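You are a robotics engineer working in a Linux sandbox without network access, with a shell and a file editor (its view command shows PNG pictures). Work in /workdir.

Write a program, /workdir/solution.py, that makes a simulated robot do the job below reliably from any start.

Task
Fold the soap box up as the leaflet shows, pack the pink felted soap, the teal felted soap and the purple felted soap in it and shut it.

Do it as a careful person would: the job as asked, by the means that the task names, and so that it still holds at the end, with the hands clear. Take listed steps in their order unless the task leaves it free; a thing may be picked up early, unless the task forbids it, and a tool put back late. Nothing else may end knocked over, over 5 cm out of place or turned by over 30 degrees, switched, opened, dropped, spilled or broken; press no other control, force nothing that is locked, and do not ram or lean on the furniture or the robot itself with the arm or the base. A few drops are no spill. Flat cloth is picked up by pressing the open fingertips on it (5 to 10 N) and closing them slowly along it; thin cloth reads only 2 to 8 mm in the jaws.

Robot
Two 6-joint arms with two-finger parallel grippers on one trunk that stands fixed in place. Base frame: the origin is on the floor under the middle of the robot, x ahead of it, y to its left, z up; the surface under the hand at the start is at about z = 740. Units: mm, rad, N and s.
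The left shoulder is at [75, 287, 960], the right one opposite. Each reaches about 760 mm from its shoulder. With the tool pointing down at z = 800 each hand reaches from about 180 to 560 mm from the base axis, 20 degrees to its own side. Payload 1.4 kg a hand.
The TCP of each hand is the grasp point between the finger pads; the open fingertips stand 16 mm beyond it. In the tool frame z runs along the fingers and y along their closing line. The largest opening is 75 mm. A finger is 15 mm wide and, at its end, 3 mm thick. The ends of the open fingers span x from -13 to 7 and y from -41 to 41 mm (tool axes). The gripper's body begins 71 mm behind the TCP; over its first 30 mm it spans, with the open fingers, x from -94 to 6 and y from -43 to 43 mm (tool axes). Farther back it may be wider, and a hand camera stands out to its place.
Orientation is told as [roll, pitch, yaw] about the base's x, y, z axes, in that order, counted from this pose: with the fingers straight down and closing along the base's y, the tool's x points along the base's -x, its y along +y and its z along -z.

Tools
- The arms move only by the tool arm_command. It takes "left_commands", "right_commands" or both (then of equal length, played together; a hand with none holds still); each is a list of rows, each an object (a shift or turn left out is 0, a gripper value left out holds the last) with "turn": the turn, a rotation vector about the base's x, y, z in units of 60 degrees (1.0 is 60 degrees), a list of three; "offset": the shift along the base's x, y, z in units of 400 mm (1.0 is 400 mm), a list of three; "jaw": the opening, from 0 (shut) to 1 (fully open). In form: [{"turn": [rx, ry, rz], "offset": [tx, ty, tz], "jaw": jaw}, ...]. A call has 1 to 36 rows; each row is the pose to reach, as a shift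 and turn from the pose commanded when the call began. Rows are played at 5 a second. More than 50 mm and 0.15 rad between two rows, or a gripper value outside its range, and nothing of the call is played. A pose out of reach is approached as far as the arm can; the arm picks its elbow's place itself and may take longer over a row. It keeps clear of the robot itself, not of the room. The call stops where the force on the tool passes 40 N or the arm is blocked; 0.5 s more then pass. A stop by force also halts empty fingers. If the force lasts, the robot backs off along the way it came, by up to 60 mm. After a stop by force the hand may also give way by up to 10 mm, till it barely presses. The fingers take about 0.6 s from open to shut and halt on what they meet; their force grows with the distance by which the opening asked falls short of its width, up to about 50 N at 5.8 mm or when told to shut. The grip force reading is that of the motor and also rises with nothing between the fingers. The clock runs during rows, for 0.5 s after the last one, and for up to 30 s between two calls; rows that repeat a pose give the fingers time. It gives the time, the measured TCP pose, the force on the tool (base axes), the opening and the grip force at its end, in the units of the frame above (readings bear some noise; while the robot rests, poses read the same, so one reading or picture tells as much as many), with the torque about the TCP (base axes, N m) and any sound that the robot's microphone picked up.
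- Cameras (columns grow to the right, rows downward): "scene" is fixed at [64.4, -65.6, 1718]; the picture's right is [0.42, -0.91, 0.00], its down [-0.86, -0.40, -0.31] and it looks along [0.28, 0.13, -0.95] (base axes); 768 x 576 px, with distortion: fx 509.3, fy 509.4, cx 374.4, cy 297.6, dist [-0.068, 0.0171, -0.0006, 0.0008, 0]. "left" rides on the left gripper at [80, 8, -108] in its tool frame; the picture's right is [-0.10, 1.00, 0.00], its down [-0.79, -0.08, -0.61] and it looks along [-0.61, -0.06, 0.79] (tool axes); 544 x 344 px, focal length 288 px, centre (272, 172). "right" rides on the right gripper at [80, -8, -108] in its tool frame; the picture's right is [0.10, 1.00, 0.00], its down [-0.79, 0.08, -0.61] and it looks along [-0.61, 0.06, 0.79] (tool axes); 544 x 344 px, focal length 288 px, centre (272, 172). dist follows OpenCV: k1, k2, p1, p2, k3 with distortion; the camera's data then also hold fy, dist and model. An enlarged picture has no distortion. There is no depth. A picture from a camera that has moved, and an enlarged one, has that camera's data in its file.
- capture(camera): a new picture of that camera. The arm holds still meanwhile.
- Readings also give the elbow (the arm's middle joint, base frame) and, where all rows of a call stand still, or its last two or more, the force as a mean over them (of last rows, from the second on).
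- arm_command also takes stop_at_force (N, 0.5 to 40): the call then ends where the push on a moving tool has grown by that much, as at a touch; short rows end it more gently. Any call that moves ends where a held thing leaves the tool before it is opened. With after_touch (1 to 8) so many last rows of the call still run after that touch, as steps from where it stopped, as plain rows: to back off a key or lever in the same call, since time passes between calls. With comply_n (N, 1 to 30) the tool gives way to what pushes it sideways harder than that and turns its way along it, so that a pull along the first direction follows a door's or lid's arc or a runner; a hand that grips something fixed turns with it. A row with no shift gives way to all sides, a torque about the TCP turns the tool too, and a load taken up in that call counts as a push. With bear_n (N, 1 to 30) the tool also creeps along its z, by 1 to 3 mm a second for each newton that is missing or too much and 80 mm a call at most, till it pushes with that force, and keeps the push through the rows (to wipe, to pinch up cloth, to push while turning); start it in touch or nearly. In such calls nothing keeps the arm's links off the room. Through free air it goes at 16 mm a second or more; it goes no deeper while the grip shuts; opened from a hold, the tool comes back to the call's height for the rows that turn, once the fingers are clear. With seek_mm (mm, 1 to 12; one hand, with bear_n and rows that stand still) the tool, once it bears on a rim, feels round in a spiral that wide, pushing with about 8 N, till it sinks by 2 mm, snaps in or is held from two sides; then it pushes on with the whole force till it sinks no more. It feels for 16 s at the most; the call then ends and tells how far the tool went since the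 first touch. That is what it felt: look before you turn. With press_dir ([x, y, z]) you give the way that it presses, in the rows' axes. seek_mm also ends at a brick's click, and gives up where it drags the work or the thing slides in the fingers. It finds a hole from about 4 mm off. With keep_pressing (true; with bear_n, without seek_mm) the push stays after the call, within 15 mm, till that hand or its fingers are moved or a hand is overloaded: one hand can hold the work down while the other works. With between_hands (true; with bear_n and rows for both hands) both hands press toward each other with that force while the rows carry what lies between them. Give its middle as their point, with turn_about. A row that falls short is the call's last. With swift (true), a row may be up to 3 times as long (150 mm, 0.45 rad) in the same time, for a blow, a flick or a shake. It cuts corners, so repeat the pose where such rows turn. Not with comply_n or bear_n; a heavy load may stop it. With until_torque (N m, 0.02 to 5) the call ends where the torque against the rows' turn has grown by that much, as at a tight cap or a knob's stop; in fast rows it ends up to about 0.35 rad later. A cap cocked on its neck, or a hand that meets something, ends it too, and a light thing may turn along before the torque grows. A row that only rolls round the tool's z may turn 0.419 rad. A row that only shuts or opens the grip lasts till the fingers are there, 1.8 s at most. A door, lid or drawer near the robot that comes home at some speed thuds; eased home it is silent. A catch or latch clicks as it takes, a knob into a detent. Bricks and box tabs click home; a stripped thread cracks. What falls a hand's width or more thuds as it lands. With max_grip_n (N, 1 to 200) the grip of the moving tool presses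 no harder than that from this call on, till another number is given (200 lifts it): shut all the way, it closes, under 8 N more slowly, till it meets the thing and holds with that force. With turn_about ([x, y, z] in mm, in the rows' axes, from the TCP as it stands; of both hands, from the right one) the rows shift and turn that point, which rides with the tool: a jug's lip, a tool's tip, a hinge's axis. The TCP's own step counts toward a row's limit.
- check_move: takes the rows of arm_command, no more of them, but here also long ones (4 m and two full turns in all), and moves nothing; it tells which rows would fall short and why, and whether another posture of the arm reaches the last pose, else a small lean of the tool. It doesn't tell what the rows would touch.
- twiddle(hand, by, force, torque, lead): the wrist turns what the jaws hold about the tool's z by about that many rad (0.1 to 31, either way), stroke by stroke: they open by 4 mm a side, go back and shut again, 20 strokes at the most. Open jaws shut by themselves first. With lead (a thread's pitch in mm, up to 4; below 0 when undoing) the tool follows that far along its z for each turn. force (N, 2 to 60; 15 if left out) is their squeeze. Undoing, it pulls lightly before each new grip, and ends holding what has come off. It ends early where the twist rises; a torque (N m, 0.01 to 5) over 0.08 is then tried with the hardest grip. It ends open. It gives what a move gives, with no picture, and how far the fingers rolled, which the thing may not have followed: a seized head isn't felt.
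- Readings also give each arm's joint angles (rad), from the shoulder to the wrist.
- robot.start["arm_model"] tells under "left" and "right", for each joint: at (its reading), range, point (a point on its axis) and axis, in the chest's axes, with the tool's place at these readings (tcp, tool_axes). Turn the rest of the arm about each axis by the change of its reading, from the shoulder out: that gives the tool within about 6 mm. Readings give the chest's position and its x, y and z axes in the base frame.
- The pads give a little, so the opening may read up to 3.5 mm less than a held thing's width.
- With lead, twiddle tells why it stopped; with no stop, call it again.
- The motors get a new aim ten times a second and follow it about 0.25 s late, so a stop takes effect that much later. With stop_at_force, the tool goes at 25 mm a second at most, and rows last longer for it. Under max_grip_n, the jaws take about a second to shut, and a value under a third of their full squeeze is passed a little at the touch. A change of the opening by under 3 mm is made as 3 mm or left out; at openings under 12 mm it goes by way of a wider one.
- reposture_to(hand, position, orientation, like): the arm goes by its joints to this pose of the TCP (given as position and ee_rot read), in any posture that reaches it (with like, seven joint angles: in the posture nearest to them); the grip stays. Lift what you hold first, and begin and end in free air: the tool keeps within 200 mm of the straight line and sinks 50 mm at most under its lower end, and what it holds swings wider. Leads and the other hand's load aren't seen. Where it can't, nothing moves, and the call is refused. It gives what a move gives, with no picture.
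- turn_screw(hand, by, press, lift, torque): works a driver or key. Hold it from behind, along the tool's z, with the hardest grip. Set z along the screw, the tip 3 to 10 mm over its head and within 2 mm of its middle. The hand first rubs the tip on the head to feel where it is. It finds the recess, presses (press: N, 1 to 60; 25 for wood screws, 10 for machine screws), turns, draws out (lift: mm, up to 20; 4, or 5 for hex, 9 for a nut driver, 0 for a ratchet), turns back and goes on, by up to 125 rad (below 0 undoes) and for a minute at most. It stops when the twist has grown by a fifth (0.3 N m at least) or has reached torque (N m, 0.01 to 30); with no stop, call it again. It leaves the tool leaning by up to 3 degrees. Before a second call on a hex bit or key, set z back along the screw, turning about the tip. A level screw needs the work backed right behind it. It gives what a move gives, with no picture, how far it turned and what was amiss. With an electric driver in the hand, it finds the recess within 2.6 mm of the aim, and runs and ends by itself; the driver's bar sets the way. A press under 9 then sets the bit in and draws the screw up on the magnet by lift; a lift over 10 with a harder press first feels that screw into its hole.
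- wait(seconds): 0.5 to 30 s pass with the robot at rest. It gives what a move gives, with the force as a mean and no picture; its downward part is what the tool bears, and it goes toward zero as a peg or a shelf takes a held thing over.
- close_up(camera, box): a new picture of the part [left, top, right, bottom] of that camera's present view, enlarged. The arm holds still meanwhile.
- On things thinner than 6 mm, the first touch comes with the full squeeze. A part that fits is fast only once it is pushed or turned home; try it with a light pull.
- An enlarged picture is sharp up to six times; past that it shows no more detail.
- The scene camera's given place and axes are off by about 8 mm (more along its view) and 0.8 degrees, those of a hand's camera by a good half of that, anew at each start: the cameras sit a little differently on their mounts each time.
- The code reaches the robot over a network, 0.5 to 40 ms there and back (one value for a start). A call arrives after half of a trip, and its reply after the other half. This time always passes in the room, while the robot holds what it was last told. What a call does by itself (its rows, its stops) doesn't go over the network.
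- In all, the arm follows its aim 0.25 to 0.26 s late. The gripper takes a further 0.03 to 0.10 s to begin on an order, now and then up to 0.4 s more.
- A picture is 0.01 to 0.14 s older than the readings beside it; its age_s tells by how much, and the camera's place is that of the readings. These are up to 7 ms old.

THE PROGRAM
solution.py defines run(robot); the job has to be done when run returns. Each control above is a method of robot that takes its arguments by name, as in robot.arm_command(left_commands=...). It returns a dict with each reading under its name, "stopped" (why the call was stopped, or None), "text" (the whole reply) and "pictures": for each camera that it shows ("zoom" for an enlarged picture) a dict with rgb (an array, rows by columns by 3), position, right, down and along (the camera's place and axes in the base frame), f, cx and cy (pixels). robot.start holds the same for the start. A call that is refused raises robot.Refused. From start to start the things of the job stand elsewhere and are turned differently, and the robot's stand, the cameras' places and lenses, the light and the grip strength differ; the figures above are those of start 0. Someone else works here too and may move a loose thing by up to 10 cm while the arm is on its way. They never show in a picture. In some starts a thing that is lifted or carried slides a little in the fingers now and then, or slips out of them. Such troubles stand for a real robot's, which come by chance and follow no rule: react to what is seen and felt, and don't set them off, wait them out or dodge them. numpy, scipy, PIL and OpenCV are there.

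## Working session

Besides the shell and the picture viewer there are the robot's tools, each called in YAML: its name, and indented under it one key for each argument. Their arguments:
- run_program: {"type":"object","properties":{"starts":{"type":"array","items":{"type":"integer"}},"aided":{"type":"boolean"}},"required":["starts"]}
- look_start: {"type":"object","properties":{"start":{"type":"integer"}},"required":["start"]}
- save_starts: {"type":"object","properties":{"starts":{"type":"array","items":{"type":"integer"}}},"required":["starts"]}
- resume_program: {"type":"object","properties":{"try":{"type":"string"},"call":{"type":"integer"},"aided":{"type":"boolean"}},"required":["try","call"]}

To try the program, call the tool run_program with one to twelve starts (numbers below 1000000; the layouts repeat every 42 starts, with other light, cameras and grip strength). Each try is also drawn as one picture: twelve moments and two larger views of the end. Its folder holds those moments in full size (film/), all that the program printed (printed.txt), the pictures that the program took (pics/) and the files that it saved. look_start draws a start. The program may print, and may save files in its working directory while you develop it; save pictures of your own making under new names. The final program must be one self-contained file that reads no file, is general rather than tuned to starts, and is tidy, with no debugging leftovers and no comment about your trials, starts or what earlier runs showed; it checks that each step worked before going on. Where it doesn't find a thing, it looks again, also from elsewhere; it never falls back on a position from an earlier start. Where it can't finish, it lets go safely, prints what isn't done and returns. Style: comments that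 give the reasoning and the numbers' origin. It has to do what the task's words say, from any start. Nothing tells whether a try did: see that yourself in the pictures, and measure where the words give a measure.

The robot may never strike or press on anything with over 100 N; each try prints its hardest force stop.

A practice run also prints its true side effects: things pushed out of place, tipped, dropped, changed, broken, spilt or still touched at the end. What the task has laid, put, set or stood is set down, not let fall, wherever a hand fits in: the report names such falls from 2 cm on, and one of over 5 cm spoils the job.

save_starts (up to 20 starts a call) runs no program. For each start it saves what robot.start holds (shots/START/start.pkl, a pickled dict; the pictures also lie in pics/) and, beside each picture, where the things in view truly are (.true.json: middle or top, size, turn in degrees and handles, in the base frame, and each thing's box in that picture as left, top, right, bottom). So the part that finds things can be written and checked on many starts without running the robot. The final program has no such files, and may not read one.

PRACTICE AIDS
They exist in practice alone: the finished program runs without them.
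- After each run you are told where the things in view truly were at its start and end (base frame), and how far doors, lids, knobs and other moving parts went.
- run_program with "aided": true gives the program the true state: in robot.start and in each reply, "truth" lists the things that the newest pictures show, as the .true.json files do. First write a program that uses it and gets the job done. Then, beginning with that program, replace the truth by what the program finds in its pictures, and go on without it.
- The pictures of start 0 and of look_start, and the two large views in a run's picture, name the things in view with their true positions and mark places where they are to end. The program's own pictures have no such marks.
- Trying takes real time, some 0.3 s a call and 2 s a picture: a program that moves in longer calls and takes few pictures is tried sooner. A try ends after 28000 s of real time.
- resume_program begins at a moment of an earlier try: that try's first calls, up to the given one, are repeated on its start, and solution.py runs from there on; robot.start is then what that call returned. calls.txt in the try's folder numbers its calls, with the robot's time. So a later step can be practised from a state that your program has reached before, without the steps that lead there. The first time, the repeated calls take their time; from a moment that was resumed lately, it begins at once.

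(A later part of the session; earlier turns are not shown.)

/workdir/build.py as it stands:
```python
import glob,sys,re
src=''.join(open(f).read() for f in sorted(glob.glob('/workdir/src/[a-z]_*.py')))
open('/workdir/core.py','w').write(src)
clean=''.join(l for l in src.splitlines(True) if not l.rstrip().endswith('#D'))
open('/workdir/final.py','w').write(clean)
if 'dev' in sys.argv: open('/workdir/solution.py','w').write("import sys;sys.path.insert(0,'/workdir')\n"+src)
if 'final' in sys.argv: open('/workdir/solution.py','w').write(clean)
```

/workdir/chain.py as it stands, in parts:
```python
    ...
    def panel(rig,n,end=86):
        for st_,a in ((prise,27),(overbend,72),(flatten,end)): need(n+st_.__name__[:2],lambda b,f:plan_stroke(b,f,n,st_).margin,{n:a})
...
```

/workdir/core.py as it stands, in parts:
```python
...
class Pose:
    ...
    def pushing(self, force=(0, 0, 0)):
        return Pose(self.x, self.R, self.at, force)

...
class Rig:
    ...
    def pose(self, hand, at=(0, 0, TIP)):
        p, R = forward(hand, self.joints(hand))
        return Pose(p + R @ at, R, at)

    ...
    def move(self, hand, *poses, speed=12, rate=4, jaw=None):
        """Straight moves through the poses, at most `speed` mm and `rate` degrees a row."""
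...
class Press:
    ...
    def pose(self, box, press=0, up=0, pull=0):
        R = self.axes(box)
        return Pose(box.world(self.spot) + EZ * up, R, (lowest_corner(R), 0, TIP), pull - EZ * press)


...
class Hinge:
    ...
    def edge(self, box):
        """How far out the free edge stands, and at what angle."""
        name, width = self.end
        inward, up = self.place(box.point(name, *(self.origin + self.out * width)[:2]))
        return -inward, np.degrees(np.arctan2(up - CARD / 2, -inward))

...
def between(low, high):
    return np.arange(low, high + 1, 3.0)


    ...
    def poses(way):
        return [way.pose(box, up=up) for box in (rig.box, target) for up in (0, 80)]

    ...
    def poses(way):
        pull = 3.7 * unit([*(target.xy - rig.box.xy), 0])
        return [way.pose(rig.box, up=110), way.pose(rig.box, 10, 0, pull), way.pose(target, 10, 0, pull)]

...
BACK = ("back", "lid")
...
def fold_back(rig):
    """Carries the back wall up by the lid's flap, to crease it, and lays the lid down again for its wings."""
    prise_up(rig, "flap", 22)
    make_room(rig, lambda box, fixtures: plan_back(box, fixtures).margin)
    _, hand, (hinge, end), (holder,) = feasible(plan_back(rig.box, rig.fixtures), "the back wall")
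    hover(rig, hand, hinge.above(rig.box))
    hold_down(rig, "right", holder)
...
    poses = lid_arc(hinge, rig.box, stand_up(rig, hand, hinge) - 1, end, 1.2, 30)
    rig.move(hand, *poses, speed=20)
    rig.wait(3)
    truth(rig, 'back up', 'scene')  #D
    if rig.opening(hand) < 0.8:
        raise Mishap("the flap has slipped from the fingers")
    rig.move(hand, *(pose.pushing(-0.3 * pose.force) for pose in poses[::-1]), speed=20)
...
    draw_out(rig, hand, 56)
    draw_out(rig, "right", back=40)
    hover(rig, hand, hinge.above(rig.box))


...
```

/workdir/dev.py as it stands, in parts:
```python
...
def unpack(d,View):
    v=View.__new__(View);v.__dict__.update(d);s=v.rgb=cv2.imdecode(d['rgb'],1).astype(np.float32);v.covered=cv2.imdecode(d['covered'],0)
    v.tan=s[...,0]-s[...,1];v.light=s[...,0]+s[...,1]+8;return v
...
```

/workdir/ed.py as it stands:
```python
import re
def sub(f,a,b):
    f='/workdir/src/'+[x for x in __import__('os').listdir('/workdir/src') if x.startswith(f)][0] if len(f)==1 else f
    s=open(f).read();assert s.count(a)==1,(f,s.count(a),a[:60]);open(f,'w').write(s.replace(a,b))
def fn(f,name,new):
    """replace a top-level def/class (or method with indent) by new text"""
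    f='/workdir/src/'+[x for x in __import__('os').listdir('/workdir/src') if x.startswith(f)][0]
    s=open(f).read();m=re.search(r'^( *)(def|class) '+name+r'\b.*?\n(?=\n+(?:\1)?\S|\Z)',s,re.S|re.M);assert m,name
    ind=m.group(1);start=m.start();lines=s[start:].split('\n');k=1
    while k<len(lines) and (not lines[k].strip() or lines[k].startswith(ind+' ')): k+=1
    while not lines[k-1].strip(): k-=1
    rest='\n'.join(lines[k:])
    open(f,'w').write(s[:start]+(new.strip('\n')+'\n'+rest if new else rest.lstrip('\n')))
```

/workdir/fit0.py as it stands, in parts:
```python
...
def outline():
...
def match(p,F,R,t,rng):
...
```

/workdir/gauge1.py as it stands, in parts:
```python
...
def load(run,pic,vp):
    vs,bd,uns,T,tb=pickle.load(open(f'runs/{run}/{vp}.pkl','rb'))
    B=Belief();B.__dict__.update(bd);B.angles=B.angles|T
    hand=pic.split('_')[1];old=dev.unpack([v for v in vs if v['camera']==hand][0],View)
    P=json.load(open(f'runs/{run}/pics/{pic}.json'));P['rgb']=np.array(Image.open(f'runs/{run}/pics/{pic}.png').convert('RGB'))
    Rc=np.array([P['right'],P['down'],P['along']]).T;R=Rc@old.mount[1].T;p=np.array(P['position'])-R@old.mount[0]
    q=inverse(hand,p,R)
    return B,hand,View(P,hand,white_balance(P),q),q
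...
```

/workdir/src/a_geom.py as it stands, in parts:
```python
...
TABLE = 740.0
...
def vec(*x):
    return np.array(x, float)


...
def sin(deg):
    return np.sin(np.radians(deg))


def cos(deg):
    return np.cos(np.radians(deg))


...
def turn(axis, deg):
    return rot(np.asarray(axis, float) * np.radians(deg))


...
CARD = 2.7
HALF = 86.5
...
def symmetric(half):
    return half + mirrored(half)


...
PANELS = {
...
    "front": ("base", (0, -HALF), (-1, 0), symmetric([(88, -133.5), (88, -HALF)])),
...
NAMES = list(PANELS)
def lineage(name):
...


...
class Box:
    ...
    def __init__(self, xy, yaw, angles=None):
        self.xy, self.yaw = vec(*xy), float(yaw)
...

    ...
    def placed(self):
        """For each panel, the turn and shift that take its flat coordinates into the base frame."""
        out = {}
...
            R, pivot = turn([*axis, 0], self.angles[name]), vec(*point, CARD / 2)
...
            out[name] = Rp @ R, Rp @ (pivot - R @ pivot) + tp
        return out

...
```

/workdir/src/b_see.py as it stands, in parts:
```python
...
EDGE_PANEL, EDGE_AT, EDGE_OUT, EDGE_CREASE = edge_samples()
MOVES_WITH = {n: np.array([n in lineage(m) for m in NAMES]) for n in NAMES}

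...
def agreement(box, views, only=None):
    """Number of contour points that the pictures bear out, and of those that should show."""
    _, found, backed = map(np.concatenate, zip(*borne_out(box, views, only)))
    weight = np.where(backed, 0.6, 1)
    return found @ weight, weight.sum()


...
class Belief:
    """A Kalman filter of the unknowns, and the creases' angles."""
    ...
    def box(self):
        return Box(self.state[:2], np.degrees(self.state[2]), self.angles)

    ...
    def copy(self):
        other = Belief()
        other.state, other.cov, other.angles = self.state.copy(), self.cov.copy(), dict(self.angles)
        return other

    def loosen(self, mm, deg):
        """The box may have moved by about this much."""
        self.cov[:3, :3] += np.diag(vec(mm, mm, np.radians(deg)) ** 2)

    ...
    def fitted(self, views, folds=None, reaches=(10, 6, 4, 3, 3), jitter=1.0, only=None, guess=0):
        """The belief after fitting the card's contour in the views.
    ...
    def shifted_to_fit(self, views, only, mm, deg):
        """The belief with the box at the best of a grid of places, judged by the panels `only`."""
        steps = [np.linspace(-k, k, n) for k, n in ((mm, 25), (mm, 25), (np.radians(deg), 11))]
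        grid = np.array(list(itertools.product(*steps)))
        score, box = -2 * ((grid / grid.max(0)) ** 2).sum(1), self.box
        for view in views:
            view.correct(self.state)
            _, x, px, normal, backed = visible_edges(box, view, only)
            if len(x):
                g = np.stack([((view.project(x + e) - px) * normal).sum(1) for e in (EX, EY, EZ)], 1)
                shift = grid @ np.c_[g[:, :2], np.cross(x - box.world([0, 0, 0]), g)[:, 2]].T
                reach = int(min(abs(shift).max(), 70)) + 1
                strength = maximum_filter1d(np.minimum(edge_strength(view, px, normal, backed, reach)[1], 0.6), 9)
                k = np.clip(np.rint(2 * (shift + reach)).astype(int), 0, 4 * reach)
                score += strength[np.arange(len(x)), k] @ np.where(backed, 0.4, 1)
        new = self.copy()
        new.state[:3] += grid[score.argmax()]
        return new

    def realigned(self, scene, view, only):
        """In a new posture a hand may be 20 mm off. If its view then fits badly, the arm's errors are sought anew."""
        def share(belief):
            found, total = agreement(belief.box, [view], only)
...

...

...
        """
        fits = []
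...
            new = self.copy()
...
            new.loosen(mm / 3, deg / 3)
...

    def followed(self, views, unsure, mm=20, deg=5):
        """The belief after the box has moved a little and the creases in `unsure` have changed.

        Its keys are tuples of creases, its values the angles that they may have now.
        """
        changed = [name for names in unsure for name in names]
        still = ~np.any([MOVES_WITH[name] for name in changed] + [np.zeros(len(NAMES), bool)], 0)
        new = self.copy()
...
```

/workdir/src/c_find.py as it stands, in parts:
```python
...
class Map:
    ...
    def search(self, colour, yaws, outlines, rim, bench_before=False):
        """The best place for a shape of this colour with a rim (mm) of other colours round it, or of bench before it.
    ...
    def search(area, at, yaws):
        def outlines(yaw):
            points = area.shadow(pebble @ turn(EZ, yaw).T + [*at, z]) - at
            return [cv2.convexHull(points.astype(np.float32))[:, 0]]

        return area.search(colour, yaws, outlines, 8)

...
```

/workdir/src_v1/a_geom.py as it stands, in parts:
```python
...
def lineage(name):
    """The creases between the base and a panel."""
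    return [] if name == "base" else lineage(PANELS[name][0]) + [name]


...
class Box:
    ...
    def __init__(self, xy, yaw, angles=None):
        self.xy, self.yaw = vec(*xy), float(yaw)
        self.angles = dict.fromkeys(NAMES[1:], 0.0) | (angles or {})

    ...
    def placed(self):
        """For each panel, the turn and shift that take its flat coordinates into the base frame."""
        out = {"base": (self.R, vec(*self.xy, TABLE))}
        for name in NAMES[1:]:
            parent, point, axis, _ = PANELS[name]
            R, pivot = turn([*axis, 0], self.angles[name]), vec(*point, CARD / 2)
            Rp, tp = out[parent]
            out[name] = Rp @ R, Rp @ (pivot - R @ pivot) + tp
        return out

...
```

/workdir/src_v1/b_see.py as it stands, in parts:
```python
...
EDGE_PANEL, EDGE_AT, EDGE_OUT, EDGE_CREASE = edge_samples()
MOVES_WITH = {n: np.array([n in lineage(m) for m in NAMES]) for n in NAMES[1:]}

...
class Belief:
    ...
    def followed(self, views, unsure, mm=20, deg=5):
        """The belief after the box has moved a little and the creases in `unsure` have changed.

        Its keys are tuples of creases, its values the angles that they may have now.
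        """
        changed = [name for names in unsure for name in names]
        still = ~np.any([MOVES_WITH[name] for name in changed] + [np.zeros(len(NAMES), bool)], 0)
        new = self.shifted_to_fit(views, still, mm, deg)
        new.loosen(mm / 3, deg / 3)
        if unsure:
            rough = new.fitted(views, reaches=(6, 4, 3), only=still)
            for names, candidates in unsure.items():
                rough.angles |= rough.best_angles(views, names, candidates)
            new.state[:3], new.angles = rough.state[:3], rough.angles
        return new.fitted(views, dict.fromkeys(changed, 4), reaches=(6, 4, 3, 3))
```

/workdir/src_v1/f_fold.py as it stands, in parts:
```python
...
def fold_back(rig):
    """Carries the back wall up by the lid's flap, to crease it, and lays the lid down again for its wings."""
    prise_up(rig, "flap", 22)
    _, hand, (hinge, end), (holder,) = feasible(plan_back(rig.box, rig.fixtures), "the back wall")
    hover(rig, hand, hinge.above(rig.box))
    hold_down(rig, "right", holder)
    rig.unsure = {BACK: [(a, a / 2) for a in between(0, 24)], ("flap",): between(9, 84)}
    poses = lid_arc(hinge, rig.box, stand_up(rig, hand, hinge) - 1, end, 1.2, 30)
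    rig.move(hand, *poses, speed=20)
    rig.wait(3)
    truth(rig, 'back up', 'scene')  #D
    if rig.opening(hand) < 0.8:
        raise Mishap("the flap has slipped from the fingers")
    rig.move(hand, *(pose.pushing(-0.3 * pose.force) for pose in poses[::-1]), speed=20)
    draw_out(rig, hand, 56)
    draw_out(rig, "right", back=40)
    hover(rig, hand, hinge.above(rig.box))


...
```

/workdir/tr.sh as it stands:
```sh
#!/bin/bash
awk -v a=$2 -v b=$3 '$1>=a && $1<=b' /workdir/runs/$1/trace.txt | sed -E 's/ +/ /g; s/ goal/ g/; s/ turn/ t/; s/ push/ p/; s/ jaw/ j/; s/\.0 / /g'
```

```bash
cd /workdir && rm -rf src_bak18 && cp -r src src_bak18 && grep -n "NAMES\[1:\]\|lineage" src/*.py && python3 - <<'E'
from ed import *
sub('a','''# name: parent, a point on the crease, the crease's axis (folding up is positive), outline
PANELS = {
    "base": (None, None, None, symmetric([(HALF, -HALF), (HALF, HALF)])),''','''# name: parent, a point on the crease, the crease's axis (folding up is positive), outline.
# The base has no crease of its own, but it may rock on its back edge.
PANELS = {
    "base": (None, (0, HALF), (-1, 0), symmetric([(HALF, -HALF), (HALF, HALF)])),''')
sub('a','''    """The creases between the base and a panel."""
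    return [] if name == "base" else lineage(PANELS[name][0]) + [name]''','''    """The creases between the table and a panel."""
    return lineage(PANELS[name][0]) + [name] if name else []''')
sub('a','self.angles = dict.fromkeys(NAMES[1:], 0.0) | (angles or {})','self.angles = dict.fromkeys(NAMES, 0.0) | (angles or {})')
sub('a','''        out = {"base": (self.R, vec(*self.xy, TABLE))}
        for name in NAMES[1:]:
            parent, point, axis, _ = PANELS[name]
            R, pivot = turn([*axis, 0], self.angles[name]), vec(*point, CARD / 2)
            Rp, tp = out[parent]
''','''        out = {}
        for name, (parent, point, axis, _) in PANELS.items():
            R, pivot = turn([*axis, 0], self.angles[name]), vec(*point, CARD / 2)
            Rp, tp = out[parent] if parent else (self.R, vec(*self.xy, TABLE))
''')
sub('b','for m in NAMES]) for n in NAMES[1:]}','for m in NAMES]) for n in NAMES}')
sub('b','self.angles = dict.fromkeys(NAMES[1:], 0.0)','self.angles = dict.fromkeys(NAMES, 0.0)')
sub('b','''    def followed(self, views, unsure, mm=20, deg=5):''','''    def rocked(self, views, only, mm, deg):
        """The angles of a box whose lid hangs just above the table.

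        The crease creeps back by some degrees. And the lid nearly balances the box, which may rest on either.
        """
        fits = []
        for on_lid in (False, True):
            new = self.copy()
            new.angles["base"] = on_lid * (self.angles["back"] + 0.78 * self.angles["lid"])
            new = new.shifted_to_fit(views, only, mm, deg)
            new.loosen(mm / 3, deg / 3)
            new = new.fitted(views, dict.fromkeys(["back", "base"][:1 + on_lid], 2), (10, 6, 4, 3), only=only)
            found, total = agreement(new.box, views, only)
            fits.append((found / (total + 10) - 0.02 * on_lid, new.angles))
        return max(fits, key=lambda fit: fit[0])[1]

    def followed(self, views, unsure, mm=20, deg=5):''')
sub('b','''        new = self.shifted_to_fit(views, still, mm, deg)
        new.loosen(mm / 3, deg / 3)
        for view in views[1:]:''','''        new = self.copy()
        new.angles["base"] = 0
        if 0 != self.angles["back"] < 15 and "back" not in changed:
            new.angles = new.rocked(views, still, mm, deg)
        new = new.shifted_to_fit(views, still, mm, deg)
        new.loosen(mm / 3, deg / 3)
        for view in views[1:]:''')
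sub('f','''    rig.unsure = {BACK: [(a, a / 2) for a in between(0, 24)], ("flap",): between(9, 84)}
''','''    rig.unsure = {BACK: [(a, a / 4) for a in between(3, 60)], ("flap",): between(9, 84)}
''')
sub('f','''    rig.move(hand, *(pose.pushing(-0.3 * pose.force) for pose in poses[::-1]), speed=20)
''','''    rig.move(hand, *(pose.pushing(-0.3 * pose.force) for pose in poses[::-1]), speed=20)
    # Laid flat, the crease springs back by about 5 degrees.
    rig.belief.angles |= {"back": 5.5, "lid": -1}
    del rig.unsure[BACK]
''')
E
python3 build.py dev && cat > t.py <<'E'
import pickle,glob,sys,numpy as np,core,dev,time
np.set_printoptions(precision=1,suppress=True,linewidth=200)
# replays the observations after fold_back with the rocking model, carrying the belief along
for run in sys.argv[1:]:
    log=open(f'runs/{run}/log.txt').read()
    seg=log[log.index('back up'):]
    seg=seg[:seg.index('lid up')] if 'lid up' in seg else seg
    ns=[int(l.split()[0]) for l in seg.split('\n') if ' seen ' in l]
    print(run);B=None
    for n in ns:
        v,bd,u,T,tb=pickle.load(open(f'runs/{run}/v{n:04d}.pkl','rb'))
        views=[dev.unpack(x,core.View) for x in v]
        b=core.Belief();b.__dict__.update(bd);b.angles={'base':0}|b.angles
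        if B is None:
            u.pop(('back','lid'),None);b.angles|={'back':5.5,'lid':-1}
        else:
            for k in ('base','back','lid'): b.angles[k]=B.angles[k]
            b.state[3:]=B.state[3:]
        t=time.time();B=b.followed(views,u,20,5);f,tot=core.agreement(B.box,views)
        print(' ',n,len(views),'%.2f'%(f/tot),'err',B.box.xy-tb['centre'][:2],'base %.1f/%s back %.1f/%.1f lid %.1f/%.1f'%(B.angles['base'],tb.get('tilt',0),B.angles['back'],T['back'],B.angles['lid'],T['lid']),
              {k:(round(B.angles[k]),round(T[k])) for c in u for k in c},'L',B.state[9:12],'%.1fs'%(time.time()-t))
E
python3 t.py 101_start2 101_start24
```

```text
src/a_geom.py:195:def lineage(name):
src/a_geom.py:197:    return [] if name == "base" else lineage(PANELS[name][0]) + [name]
src/a_geom.py:215:        self.angles = dict.fromkeys(NAMES[1:], 0.0) | (angles or {})
src/a_geom.py:233:        for name in NAMES[1:]:
src/b_see.py:24:MOVES_WITH = {n: np.array([n in lineage(m) for m in NAMES]) for n in NAMES[1:]}
src/b_see.py:117:    fold = vec(90, *(box.angles[n] for n in NAMES[1:]))[EDGE_CREASE]
src/b_see.py:237:        self.angles = dict.fromkeys(NAMES[1:], 0.0)
src/d_move.py:54:    x = card_points(box, [name for name in names if without not in lineage(name)])
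src/f_fold.py:458:    ridge = Partner("left", box.changed(LOCKED), fixtures, RIDGES, 28, NAMES[1:], slice(-1, None))
101_start2
  613 2 0.88 err [ 0.1 -1.3] base 0.0/0 back 5.3/5.1 lid -1.0/-0.6 {'flap': (44, 42)} L [-5.1 -1.5  1. ] 0.8s
  616 2 0.89 err [-1.4 -1.4] base 0.0/0 back 5.3/5.1 lid -1.0/-0.6 {} L [-4.3 -1.9  1.6] 0.6s
  642 2 0.88 err [-1.7 -1.2] base 0.0/0 back 5.2/5.4 lid -1.0/-1.2 {'near wing': (25, 26)} L [-4.1 -2.3  2.1] 0.7s
  660 2 0.88 err [-1.2 -0.8] base 0.0/0 back 7.8/7.6 lid -1.0/-0.7 {'near wing': (64, 65)} L [-3.5 -2.5  2.3] 0.7s
  663 2 0.87 err [-1.2 -2.5] base 0.0/0 back 7.7/7.6 lid -1.0/-0.7 {} L [-3.6 -2.4  2.2] 0.6s
  681 2 0.87 err [-1.3 -2.5] base 6.2/6 back 7.2/7.3 lid -1.0/-1.0 {'near wing': (51, 52)} L [-3.8 -2.9  2.3] 0.7s
  683 1 0.87 err [-3.5 -4.9] base 6.4/6 back 7.2/7.3 lid -1.0/-1.0 {} L [-4.  -3.   2.3] 0.5s
  687 2 0.87 err [-2.6 -5.4] base 6.2/6 back 7.0/7.3 lid -1.0/-1.0 {} L [-3.8 -2.3  2. ] 0.5s
  703 1 0.87 err [-4.4 -3.5] base 0.0/0 back 7.4/8.8 lid -1.0/-1.7 {'near': (89, 89)} L [-3.8 -2.4  2. ] 0.4s
  704 1 0.87 err [-4.3 -3.3] base 0.0/0 back 7.4/8.8 lid -1.0/-1.7 {'near': (89, 89)} L [-3.8 -2.4  2. ] 0.4s
  706 1 0.87 err [-4.4 -3.4] base 0.0/0 back 7.4/8.8 lid -1.0/-1.7 {'near': (89, 89)} L [-3.8 -2.4  2. ] 0.4s
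  707 1 0.87 err [-4.4 -3.4] base 0.0/0 back 7.4/8.8 lid -1.0/-1.7 {'near': (89, 89)} L [-3.8 -2.4  2. ] 0.4s
  709 1 0.87 err [-4.3 -3.3] base 0.0/0 back 7.4/8.8 lid -1.0/-1.7 {'near': (89, 89)} L [-3.8 -2.4  1.9] 0.4s
  710 1 0.87 err [-4.4 -3.5] base 0.0/0 back 7.3/8.8 lid -1.0/-1.7 {'near': (89, 89)} L [-3.8 -2.4  1.9] 0.4s
  712 1 0.88 err [-4.7 -3.5] base 0.0/0 back 7.3/8.8 lid -1.0/-1.7 {'near': (89, 89)} L [-3.8 -2.4  1.9] 0.4s
  713 1 0.88 err [-4.5 -3.4] base 0.0/0 back 7.3/8.8 lid -1.0/-1.7 {'near': (89, 89)} L [-3.8 -2.4  1.9] 0.4s
  715 1 0.88 err [-4.7 -3.4] base 0.0/0 back 7.3/8.8 lid -1.0/-1.7 {'near': (89, 89)} L [-3.8 -2.4  1.9] 0.4s
101_start24
  708 2 0.82 err [-0.8  1. ] base 0.0/0 back 5.3/5.2 lid -1.0/-0.8 {'flap': (44, 42)} L [-3.6 -5.7  1.7] 0.7s
  711 2 0.82 err [-1.1  0.6] base 0.0/0 back 5.4/5.2 lid -1.0/-0.8 {} L [-3.  -5.5  2.5] 0.6s
  737 2 0.81 err [-0.8  0.5] base 0.0/0 back 6.3/6.4 lid -1.0/-1.1 {'near wing': (24, 25)} L [-3.  -5.3  2.8] 0.6s
  761 2 0.83 err [-1.6 -0.3] base 5.1/5 back 6.2/5.9 lid -1.0/-1.1 {'near wing': (42, 43)} L [-2.7 -5.5  3.2] 0.7s
  777 2 0.84 err [-1.4 -0.1] base 5.7/5 back 6.6/6.5 lid -1.0/-1.3 {'near wing': (64, 64)} L [-2.  -5.7  3.8] 0.7s
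  780 2 0.84 err [-3.1 -0.7] base 5.6/5 back 6.4/6.5 lid -1.0/-1.3 {} L [-1.4 -6.8  2.6] 0.6s
  799 2 0.84 err [-2.7 -0.4] base 5.7/6 back 6.5/6.5 lid -1.0/-1.1 {'near wing': (79, 79)} L [-1.7 -7.4  2.7] 0.8s
  817 2 0.85 err [-2.9 -0.9] base 5.6/6 back 6.5/6.4 lid -1.0/-1.0 {'near wing': (99, 98)} L [-1.8 -7.9  2.2] 0.7s
  819 1 0.85 err [-1.7 -1.5] base 5.9/6 back 6.7/6.4 lid -1.0/-1.0 {} L [-1.8 -7.9  2.2] 0.4s
  823 2 0.73 err [-0.8 -1. ] base 6.1/6 back 7.5/6.4 lid -1.0/-1.0 {} L [-1.2 -9.3  0.6] 0.5s
  828 1 0.85 err [-1.9 -1.5] base 6.0/6 back 6.8/6.4 lid -1.0/-1.0 {} L [-1.2 -9.3  0.6] 0.5s
  829 1 0.85 err [-1.8 -1.4] base 5.9/6 back 6.7/6.4 lid -1.0/-1.0 {} L [-1.2 -9.3  0.6] 0.4s
  833 2 0.73 err [ 0.2 -1.2] base 6.0/6 back 7.4/6.4 lid -1.0/-1.0 {} L [ -0.8 -10.3  -0.6] 0.5s
  838 1 0.85 err [-1.8 -1.6] base 6.0/6 back 6.8/6.4 lid -1.0/-1.0 {} L [ -0.9 -10.3  -0.6] 0.5s
  839 1 0.85 err [-1.8 -1.7] base 5.9/6 back 6.7/6.4 lid -1.0/-1.0 {} L [ -0.9 -10.3  -0.6] 0.4s
  843 2 0.75 err [ 0.6 -0.5] base 5.8/6 back 7.1/6.4 lid -1.0/-1.0 {} L [ -0.6 -10.8  -0.8] 0.5s
  855 1 0.79 err [-1.1 -1.3] base 0.0/0 back 8.3/8.0 lid -1.0/-1.4 {'near': (86, 89)} L [ -0.7 -10.7  -0.8] 0.4s
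  858 2 0.82 err [-1.  -3.1] base 0.0/0 back 7.9/8.0 lid -1.0/-1.4 {} L [ -1.6 -11.1  -2.3] 0.5s
  881 2 0.80 err [-2.5 -1.9] base 0.0/0 back 7.9/7.8 lid -1.0/-1.3 {'far wing': (6, 8)} L [ -2.  -10.5  -1.9] 0.7s
  908 2 0.78 err [-3.1 -1.3] base 0.4/0 back 7.8/7.3 lid -1.0/-1.3 {'far wing': (14, 14)} L [ -2.2 -10.   -1.9] 0.6s
  935 2 0.81 err [-2.9 -0.3] base 0.0/0 back 6.5/6.7 lid -1.0/-1.6 {'far wing': (17, 18)} L [-2.6 -9.6 -3.1] 0.6s
  961 2 0.82 err [-3.4 -1. ] base 0.0/0 back 6.1/6.3 lid -1.0/-1.7 {'far wing': (19, 24)} L [-2.5 -9.7 -3.3] 0.7s
  964 2 0.82 err [-2.4 -2.3] base 0.0/0 back 5.9/6.3 lid -1.0/-1.7 {} L [-3.1 -9.  -1.6] 0.7s
  979 2 0.81 err [-2.8 -1.7] base 0.0/0 back 7.5/7.5 lid -1.0/-1.0 {'far wing': (67, 67)} L [-3.5 -8.7 -1.6] 0.8s
  982 2 0.79 err [-2.  0.] base 0.0/0 back 7.9/7.5 lid -1.0/-1.0 {} L [-3.8 -8.4 -1.9] 0.6s
  999 2 0.81 err [-2.4 -0.9] base 0.0/0 back 8.3/7.9 lid -1.0/-1.0 {'far wing': (91, 91)} L [-3.9 -8.  -2. ] 0.7s
  1002 2 0.81 err [-2.4 -0.2] base 0.0/0 back 7.6/7.9 lid -1.0/-1.0 {} L [-4.1 -8.  -1.4] 0.6s
```

```bash
cd /workdir && for p in 8:326 25:734 3:53 5:231 15:92 15:224 15:269 33:950 24:1284; do s=${p%:*}; n=${p#*:}; echo "=== $p"; grep -B3 "MISHAP $n" runs/101_start$s/log.txt | cut -c1-230; ./tr.sh 101_start$s $((n-7)) $n | cut -c1-150 | tail -4; done
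```

```text
=== 8:326
   feel l -0.7
   feel l 0.4
  TEXT 324 ['stopped in row 7 (left hand): the force on the tool passed its limit at 40 N (the readings are from after the stop)']
MISHAP 326 a move was cut short
321 flatten l g 35.5 -0 2.5 off -1.6 0.3 1.2 t -0 0.3 0.1 F 0 0 -22 p 0.1 0 -22.6 j 75/74.8 0N |24|
322 flatten l g 35.5 -0 3.2 off -0.6 -1.2 0.7 t -0.4 -0.1 -0.2 F -0.5 -0 -22 p -0.2 0.1 -22.6 j 75/74.5 0N |20|
323 flatten l g 35.5 -0 4 off -3.2 0.5 -0.4 t -0.6 1 -0.5 F -1 0 -22 p -0.5 -0.1 -22.8 j 75/74.2 0N |19|
=== 25:734
plan the near wing 10.1 left {'along': 200, 'flip': -1, 'lean': 0, 'roll': 35}
726   seen 384 122 -4  !top=90 !inner=90 0.78 | (391 126 -4) 
  TEXT 732 ['stopped in row 5 (left hand): the force on the tool passed its limit at 40 N (the readings are from after the stop)']
MISHAP 734 a move was cut short
727 stand_up l g -72 200 9 off -3.6 1.1 -1.5 t 0.2 0.4 -0 F 0 0 0 p 0 -0.4 1.1 j 55/56.9 0N |1|
731 stand_up l g -73 200 4 off -5.5 -1.1 -1.2 t -0.2 0.7 0.2 F 0 0 -2 p 0.8 0.5 -3.1 j 55/56.7 0N |5|
=== 3:53
   feel l -0.2
   feel l -0.6
  TEXT 51 ['stopped in row 3 (left hand): the force on the tool passed its limit at 40 N (the readings are from after the stop)']
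MISHAP 53 a move was cut short
46 prise l g -87.7 -0.1 1.9 off 0.6 -0.1 0.1 t -0.4 0.2 -0.1 F 3 -0 -22 p 2.9 -0.1 -22.4 j 0/56.6 14N |24|
47 prise l g -77.9 -0.1 2.8 off 0.7 -0 0.2 t 0.4 -0.7 -0.1 F 3 -0 -22 p 3.1 0.1 -22.1 j 0/56.2 11N |24|
49 prise l g -77.9 -0 3.1 off 0.7 1.2 0.6 t 0.5 -1.2 -0.1 F 3 -0 -22 p 3.2 -0.1 -22.4 j 0/55.7 8N |23|
=== 5:231
222   seen 379 126 -6 far=38  0.85 | (384 123 -6) far=38
plan the far 21.2 left {'along': 0, 'flip': 1, 'lean': 0, 'roll': 35}
  TEXT 229 ['stopped in row 6 (left hand): the force on the tool passed its limit at 40 N (the readings are from after the stop)']
MISHAP 231 a move was cut short
228 stand_up l g 77.5 0 4 off -0.6 -1.1 0.2 t -0.3 -0.2 0.1 F 0 0 -2 p 0.1 0.2 -2.1 j 62/61.5 0N |11|
=== 15:92
   feel l -2.2
   feel l -0.3
  TEXT 90 ['stopped in row 4 (left hand): the force on the tool passed its limit at 40 N (the readings are from after the stop)']
MISHAP 92 a move was cut short
86 feel l g -92.2 -0 1.4 off 1.4 -0.3 1 t 0.3 -0.2 -0.2 F 0 0 -4 p 0.1 -0 -5.2 j 69/68.9 0N |5|
87 prise l g -92.2 -0 1.4 off -1.7 -1 0.3 t 0.4 0.2 -0.2 F 0 0 -4 p 0.3 -0 -5 j 61/60.7 0N |3|
88 prise l g -87.8 -0 1.9 off -0.6 -0.8 0.3 t 0.5 0.1 -0.1 F 3 0 -22 p 3.2 0.2 -22.8 j 61/60.7 0N |28|
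89 prise l g -87.8 -0 1.9 off -0.5 -0.7 -0.3 t 0.5 0.1 -0.1 F 3 0 -22 p 3 0.3 -22 j 0/57.2 9N |26|
=== 15:224
   feel l -0.6
   feel l 1.2
  TEXT 222 ['stopped in row 3 (left hand): the force on the tool passed its limit at 40 N (the readings are from after the stop)']
MISHAP 224 a move was cut short
217 prise l g 92.2 -30 1.4 off 0.3 -0.5 -0.2 t -0.2 -0.2 -0.1 F 0 0 -4 p 0 0.1 -4.4 j 61/61.4 0N |6|
218 prise l g 87.7 -30 1.9 off 1.2 -1.7 0.6 t -0 -0.8 0.2 F -3 -0 -22 p -2.8 0.2 -22.3 j 61/61.2 0N |24|
219 prise l g 87.7 -30 1.9 off 0.7 -1.6 -0.8 t 0 -0.7 0.2 F -3 -0 -22 p -2.8 0.2 -22 j 0/58.3 13N |23|
220 prise l g 76.2 -30 2.8 off 0.2 -0.8 -1.2 t -0.9 0.3 0.1 F -3 -0 -22 p -3.2 -0.1 -21.5 j 0/57.6 9N |22|
=== 15:269
   feel l 0.4
   feel l -0.1
  TEXT 267 ['stopped in row 3 (left hand): the force on the tool passed its limit at 40 N (the readings are from after the stop)']
MISHAP 269 a move was cut short
262 prise l g 92.1 0 1.4 off 2.7 0.6 -0.3 t 0.3 -0.7 0.1 F 0 0 -4 p -0.2 -0.1 -3.8 j 61/60.7 0N |5|
263 prise l g 87.7 0 1.9 off 1 -0.4 -0.4 t 0.2 -0.5 -0.1 F -3 -0 -22 p -2.9 0.1 -21.8 j 61/60.7 0N |23|
264 prise l g 87.7 0 1.9 off -0.7 0.5 0.5 t 0.2 -0.2 -0.1 F -3 0 -22 p -2.9 -0.1 -22.2 j 0/54.8 9N |23|
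265 prise l g 79.5 0 2.8 off -1 0.6 0.1 t 0.1 -0.5 -0.2 F -3 0 -22 p -2.7 -0.2 -22.4 j 0/54.6 7N |22|
=== 33:950
KEEP s10 call 927 cpu 36
STEP 11 packing the soaps
  TEXT 948 ["left hand out of reach, approached as far as the arm can: row 13 (row 13: the arm would meet the robot's body; short by 23.0 mm and 0.122 rad)"]
MISHAP 950 a move was cut short
=== 24:1284
  soap teal 70.8 [ 424. -155.] 82.5 expected [ 420. -145.] 82.5 [([424.0, -148.0, 751.0], 84.0)]
1267   seen 388 120 -4  !top=90 !inner=90 !FBE=101 0.81 | (386 118 -4) 
  soap teal 58.7 [417.2  77.3] 85.0 expected [419.2  83.3] 85.9 [([417.0, 91.0, 830.0], 88.0)]
MISHAP 1284 a hand does not get to its place
1277 set_down r g 55.7 -272 25 off -3.9 -1.9 -2.2 t -0.2 0.3 -0.1 F 0 0 0 p 0.3 0.1 0.6 j 0/47.5 28N |3|
1282 set_down r g 55.7 -272 14 off -3.8 -0.8 3.3 t -0 0.7 0 F 0 0 0 p 0.9 0.4 -2.3 j 0/47.5 27N |5|
1283 set_down r g 55.7 -272 14 off -2.5 -0.3 -0.2 t 0 0.6 0 F 0 0 0 p 0.3 0 -0.2 j 57/57.5 0N |2|
1284 set_down r g 54.1 -299.3 90.2 off -0.4 0.4 -0.3 t -0.1 0 -0.1 F 0 0 0 p 0 -0.1 0.1 j 57/57.5 0N |4|
```

```bash
cd /workdir && cat src/c_find.py | sed -n 1,110p; cat > t2.py <<'E'
import re,glob,numpy as np
num=r'[-\d.e+]+'
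for f in sorted(glob.glob('runs/10[01]_*/log.txt')):
    off=np.zeros(2);out=[]
    for l in open(f):
        m=re.search(r'seen (%s) (%s) .*\| \((%s) (%s)'%((num,)*4),l)
        if m: a=np.array(m.groups(),float);off=a[:2]-a[2:]
        if l.startswith('plan the') and 'soap' in l: lean=re.search(r"'flip': (-?\d), 'lean': (-?\d+)",l);lean=lean.groups() if lean else None
        m=re.match(r'  soap (\w+) (%s) \[\s*(%s)\s+(%s)\s*\] (%s) expected \[\s*(%s)\s+(%s)\s*\] (%s) \[\(\[(%s), (%s), (%s)\], (%s)'%((num,)*11),l)
        if m:
            q,sx,sy,syaw,ex,ey,eyaw,tx,ty,tz,tyaw=map(float,m.groups()[1:])
            if tz>790:
                L=np.array([np.cos(np.radians(eyaw)),np.sin(np.radians(eyaw))])
                out.append('q%.0f seen %+.0f true %+.0f z%.0f %s'%(q,np.array([sx-ex,sy-ey])@L,(np.array([tx-ex,ty-ey])+off)@L,tz,','.join(lean)))
    if out: print(f[5:-8],' | '.join(out))
E
python3 t2.py
```

```text
# ---------------------------------------------------------------- finding things

# Colours as the logarithms of red and of blue over green, after the white balance.
CHROMA = {"bench": (-0.2, -0.12), "card": (0.17, -0.33), "paper": (0.06, -0.1),
          "pink": (0.31, 0.08), "teal": (-0.43, -0.02), "purple": (0.2, 0.32)}
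SOAPS = ("pink", "teal", "purple")
SOAP_SIZE = vec(74, 48, 23)
Spot = namedtuple("Spot", "quality xy yaw")


class Map:
    """A view redrawn on the level plane at height z, in cells of `step` mm; rows run along x."""

    def __init__(self, view, centre, half, step, z=TABLE):
        self.eye, self.z, self.step, self.corner = view.p, z, step, vec(*centre) - half
        axes = [np.arange(c, c + 2 * h + 1, step) for c, h in zip(self.corner, half)]
        px = view.project(np.stack(np.meshgrid(*axes, [z], indexing="ij"), -1)[:, :, 0])
        self.seen = view.shows(px)
        rgb = np.log(np.nan_to_num([view.sample(view.rgb[..., k], px) for k in range(3)]) + 2)
        self.distance = {name: np.hypot(rgb[0] - rgb[1] - r, rgb[2] - rgb[1] - b) for name, (r, b) in CHROMA.items()}
        self.burnt = np.nan_to_num([view.sample(view.raw[..., k], px) for k in (0, 2)]).min(0) > 244

    def likeness(self, colour):
        """1 where this colour is the nearest; 0 where another is or nothing is seen."""
        others = np.min([d for name, d in self.distance.items() if name != colour], 0)
        likeness = np.clip(0.5 + (np.minimum(others, 0.25) - self.distance[colour]) / 0.1, 0, 1)
        # Pink and paper are so pale that they burn out to white in a bright picture.
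        return np.maximum(likeness, self.burnt * (colour in ("pink", "paper"))) * self.seen

    def shadow(self, x):
        """Where the camera sees these points on the plane."""
        return (self.eye + (x - self.eye) * (self.z - self.eye[2]) / (x[:, 2:] - self.eye[2]))[:, :2]

    def outlines(self, box):
        return [self.shadow(np.c_[PANELS[name][3], np.zeros(len(PANELS[name][3]))] @ R.T + t)
                for name, (R, t) in box.placed().items()]

    def drawn(self, polygons, corner, shape):
        image = np.zeros(shape, np.float32)
        for polygon in polygons:
            cv2.fillPoly(image, [np.rint((polygon - corner)[:, ::-1] / self.step * 8).astype(np.int32)], 1, shift=3)
        return image

    def search(self, colour, yaws, outlines, rim, bench_before=False):
        """The best place for a shape of this colour with a rim (mm) of other colours round it, or of bench before it.

        `outlines` gives the shape's polygons about its origin for a yaw.
        """
        own = self.likeness(colour).astype(np.float32)
        wrong = 1 - self.likeness("bench").astype(np.float32) if bench_before else own
        ring = cv2.getStructuringElement(cv2.MORPH_ELLIPSE, (2 * int(rim / self.step) + 1,) * 2)
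        ring[:len(ring) // 2] *= not bench_before
        best = Spot(-2, None, None)
        for yaw in yaws:
            polygons = outlines(yaw)
            n = int((abs(np.vstack(polygons)).max() + rim) / self.step) + 2
            shape = self.drawn(polygons, -n * self.step, (2 * n + 1,) * 2)
            border = cv2.dilate(shape, ring) - shape
            fit = (cv2.filter2D(own, -1, shape / shape.sum(), borderType=cv2.BORDER_CONSTANT)
                   - cv2.filter2D(wrong, -1, border / border.sum()))
            if fit.max() > best.quality:
                best = Spot(fit.max(), self.corner + self.step * vec(*np.unravel_index(fit.argmax(), fit.shape)), yaw)
        return best


def bench_map(view):
    return Map(view, (480, 100), (380, 640), 4)


def rectangle(low, high, yaw):
    corners = vec(low, (high[0], low[1]), high, (low[0], high[1]))
    return corners @ turn(EZ, yaw)[:2, :2].T


def find_box(view, box):
    """Searches the bench for the card, folded as `box` is."""
    bench = bench_map(view)
    return bench.search("card", range(-180, 180, 3),
                        lambda yaw: [outline - box.xy for outline in bench.outlines(Box(box.xy, yaw, box.angles))], 14)


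def bare_bench(view):
    """The cells of the bench's map that a view shows green; a hand's view counts within 450 mm."""
    bench = bench_map(view)
    green = cv2.medianBlur((bench.likeness("bench") > 0.5).astype(np.uint8), 5) > 0
    x, y = np.indices(green.shape) * bench.step + (bench.corner - view.p[:2])[:, None, None]
    return green & ((view.q is None) | (np.hypot(x, y) < 450))


def bench_edge(view, bare):
    """The x of the bench's near edge, which runs along y. Where it is hidden, green begins later."""
    bench = bench_map(view)
    return bench.corner[0] + bench.step * np.percentile([column.argmax() for column in bare.T if column.sum() > 12], 12)


def free_bench(view, box, bare):
    """A function that tells how far points are from other things on the bench, of which more is known to be `bare`."""
    bench = bench_map(view)
    # The tray has the card's colour, and may have been moved to where the bench was bare.
    own = cv2.dilate(bench.drawn(bench.outlines(box), bench.corner, bare.shape), np.ones((7, 7))) > 0
    free = bare & (bench.likeness("card") < 0.5) | bare_bench(view) | own
    edge = int((view.edge - bench.corner[0]) / bench.step)
    free[:edge + 12] |= ~bench.seen[:edge + 12]
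    free[:edge + 5] = True
    distance = cv2.distanceTransform(cv2.medianBlur(free.astype(np.uint8), 5), cv2.DIST_L2, 3) * bench.step
    return lambda x: map_coordinates(distance, ((x[:, :2] - bench.corner) / bench.step).T, order=1, mode="nearest")


100_start10 q70 seen +2 true -1 z837 -1,0 | q72 seen -1 true +2 z835 -1,0 | q72 seen +2 true -3 z838 1,-12 | q70 seen +0 true +3 z831 1,-24
100_start12 q68 seen +2 true +3 z838 1,-24 | q60 seen +5 true +8 z835 1,-24 | q74 seen +3 true +4 z836 1,-12
100_start34 q40 seen -27 true +1 z835 1,-24 | q67 seen -1 true -1 z835 1,0 | q65 seen +3 true -4 z836 1,-12 | q68 seen +1 true -2 z837 1,-12
100_start4 q72 seen -2 true -1 z835 1,-24 | q58 seen -0 true +1 z837 1,-24 | q75 seen -1 true -2 z834 1,-12
100_start41 q71 seen +1 true -1 z836 1,-12 | q76 seen -2 true -1 z834 1,0 | q60 seen +1 true +1 z838 1,-24 | q75 seen -3 true -3 z836 1,-12
100_start7 q76 seen -1 true -2 z834 1,-12 | q75 seen -1 true -1 z836 1,0 | q61 seen -5 true -2 z835 1,-24 | q72 seen -3 true -2 z830 1,-24
101_start0 q73 seen -1 true -2 z836 -1,15 | q62 seen +1 true -5 z833 1,-20 | q74 seen -2 true -5 z834 1,-10
101_start15 q74 seen +1 true -0 z836 -1,0 | q68 seen -3 true +1 z837 -1,10 | q73 seen +1 true -0 z837 1,-20
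101_start17 q70 seen -2 true -2 z835 1,-20 | q51 seen -11 true +2 z824 1,-26 | q70 seen -3 true +3 z826 1,-26
101_start24 q74 seen -4 true -7 z836 -1,-15 | q49 seen -10 true +9 z827 1,-26 | q72 seen +0 true -1 z835 1,-10 | q72 seen -4 true -4 z836 -1,-10 | q59 seen -6 true +10 z830 1,-20 | q72 seen -2 true -3 z834 -1,0 | q69 seen +1 true +5 z831 1,-10
101_start25 q68 seen -5 true -0 z842 1,-26 | q64 seen -1 true -5 z837 1,-20 | q74 seen -2 true -7 z830 1,-15
101_start3 q71 seen +2 true +3 z832 1,-10 | q69 seen -1 true -2 z836 -1,0 | q75 seen -0 true -0 z835 -1,0 | q71 seen +3 true +4 z832 1,-10
101_start33 q69 seen -2 true -3 z836 1,-20 | q68 seen -3 true -1 z833 1,-15 | q68 seen -2 true +1 z835 -1,26
101_start5 q63 seen +1 true +4 z836 -1,26 | q67 seen +3 true +2 z836 1,-20 | q74 seen -2 true -3 z835 1,-10
101_start6 q64 seen +5 true +5 z839 -1,15 | q58 seen -1 true -7 z837 1,-26 | q72 seen +2 true -1 z835 1,-20
101_start7 q71 seen -8 true +0 z831 1,-26 | q60 seen -3 true +0 z832 1,-26 | q72 seen -4 true -3 z828 1,-20
101_start8 q62 seen +2 true -1 z820 1,-26 | q68 seen -4 true -2 z832 1,-20 | q72 seen -0 true -2 z835 1,-10
```

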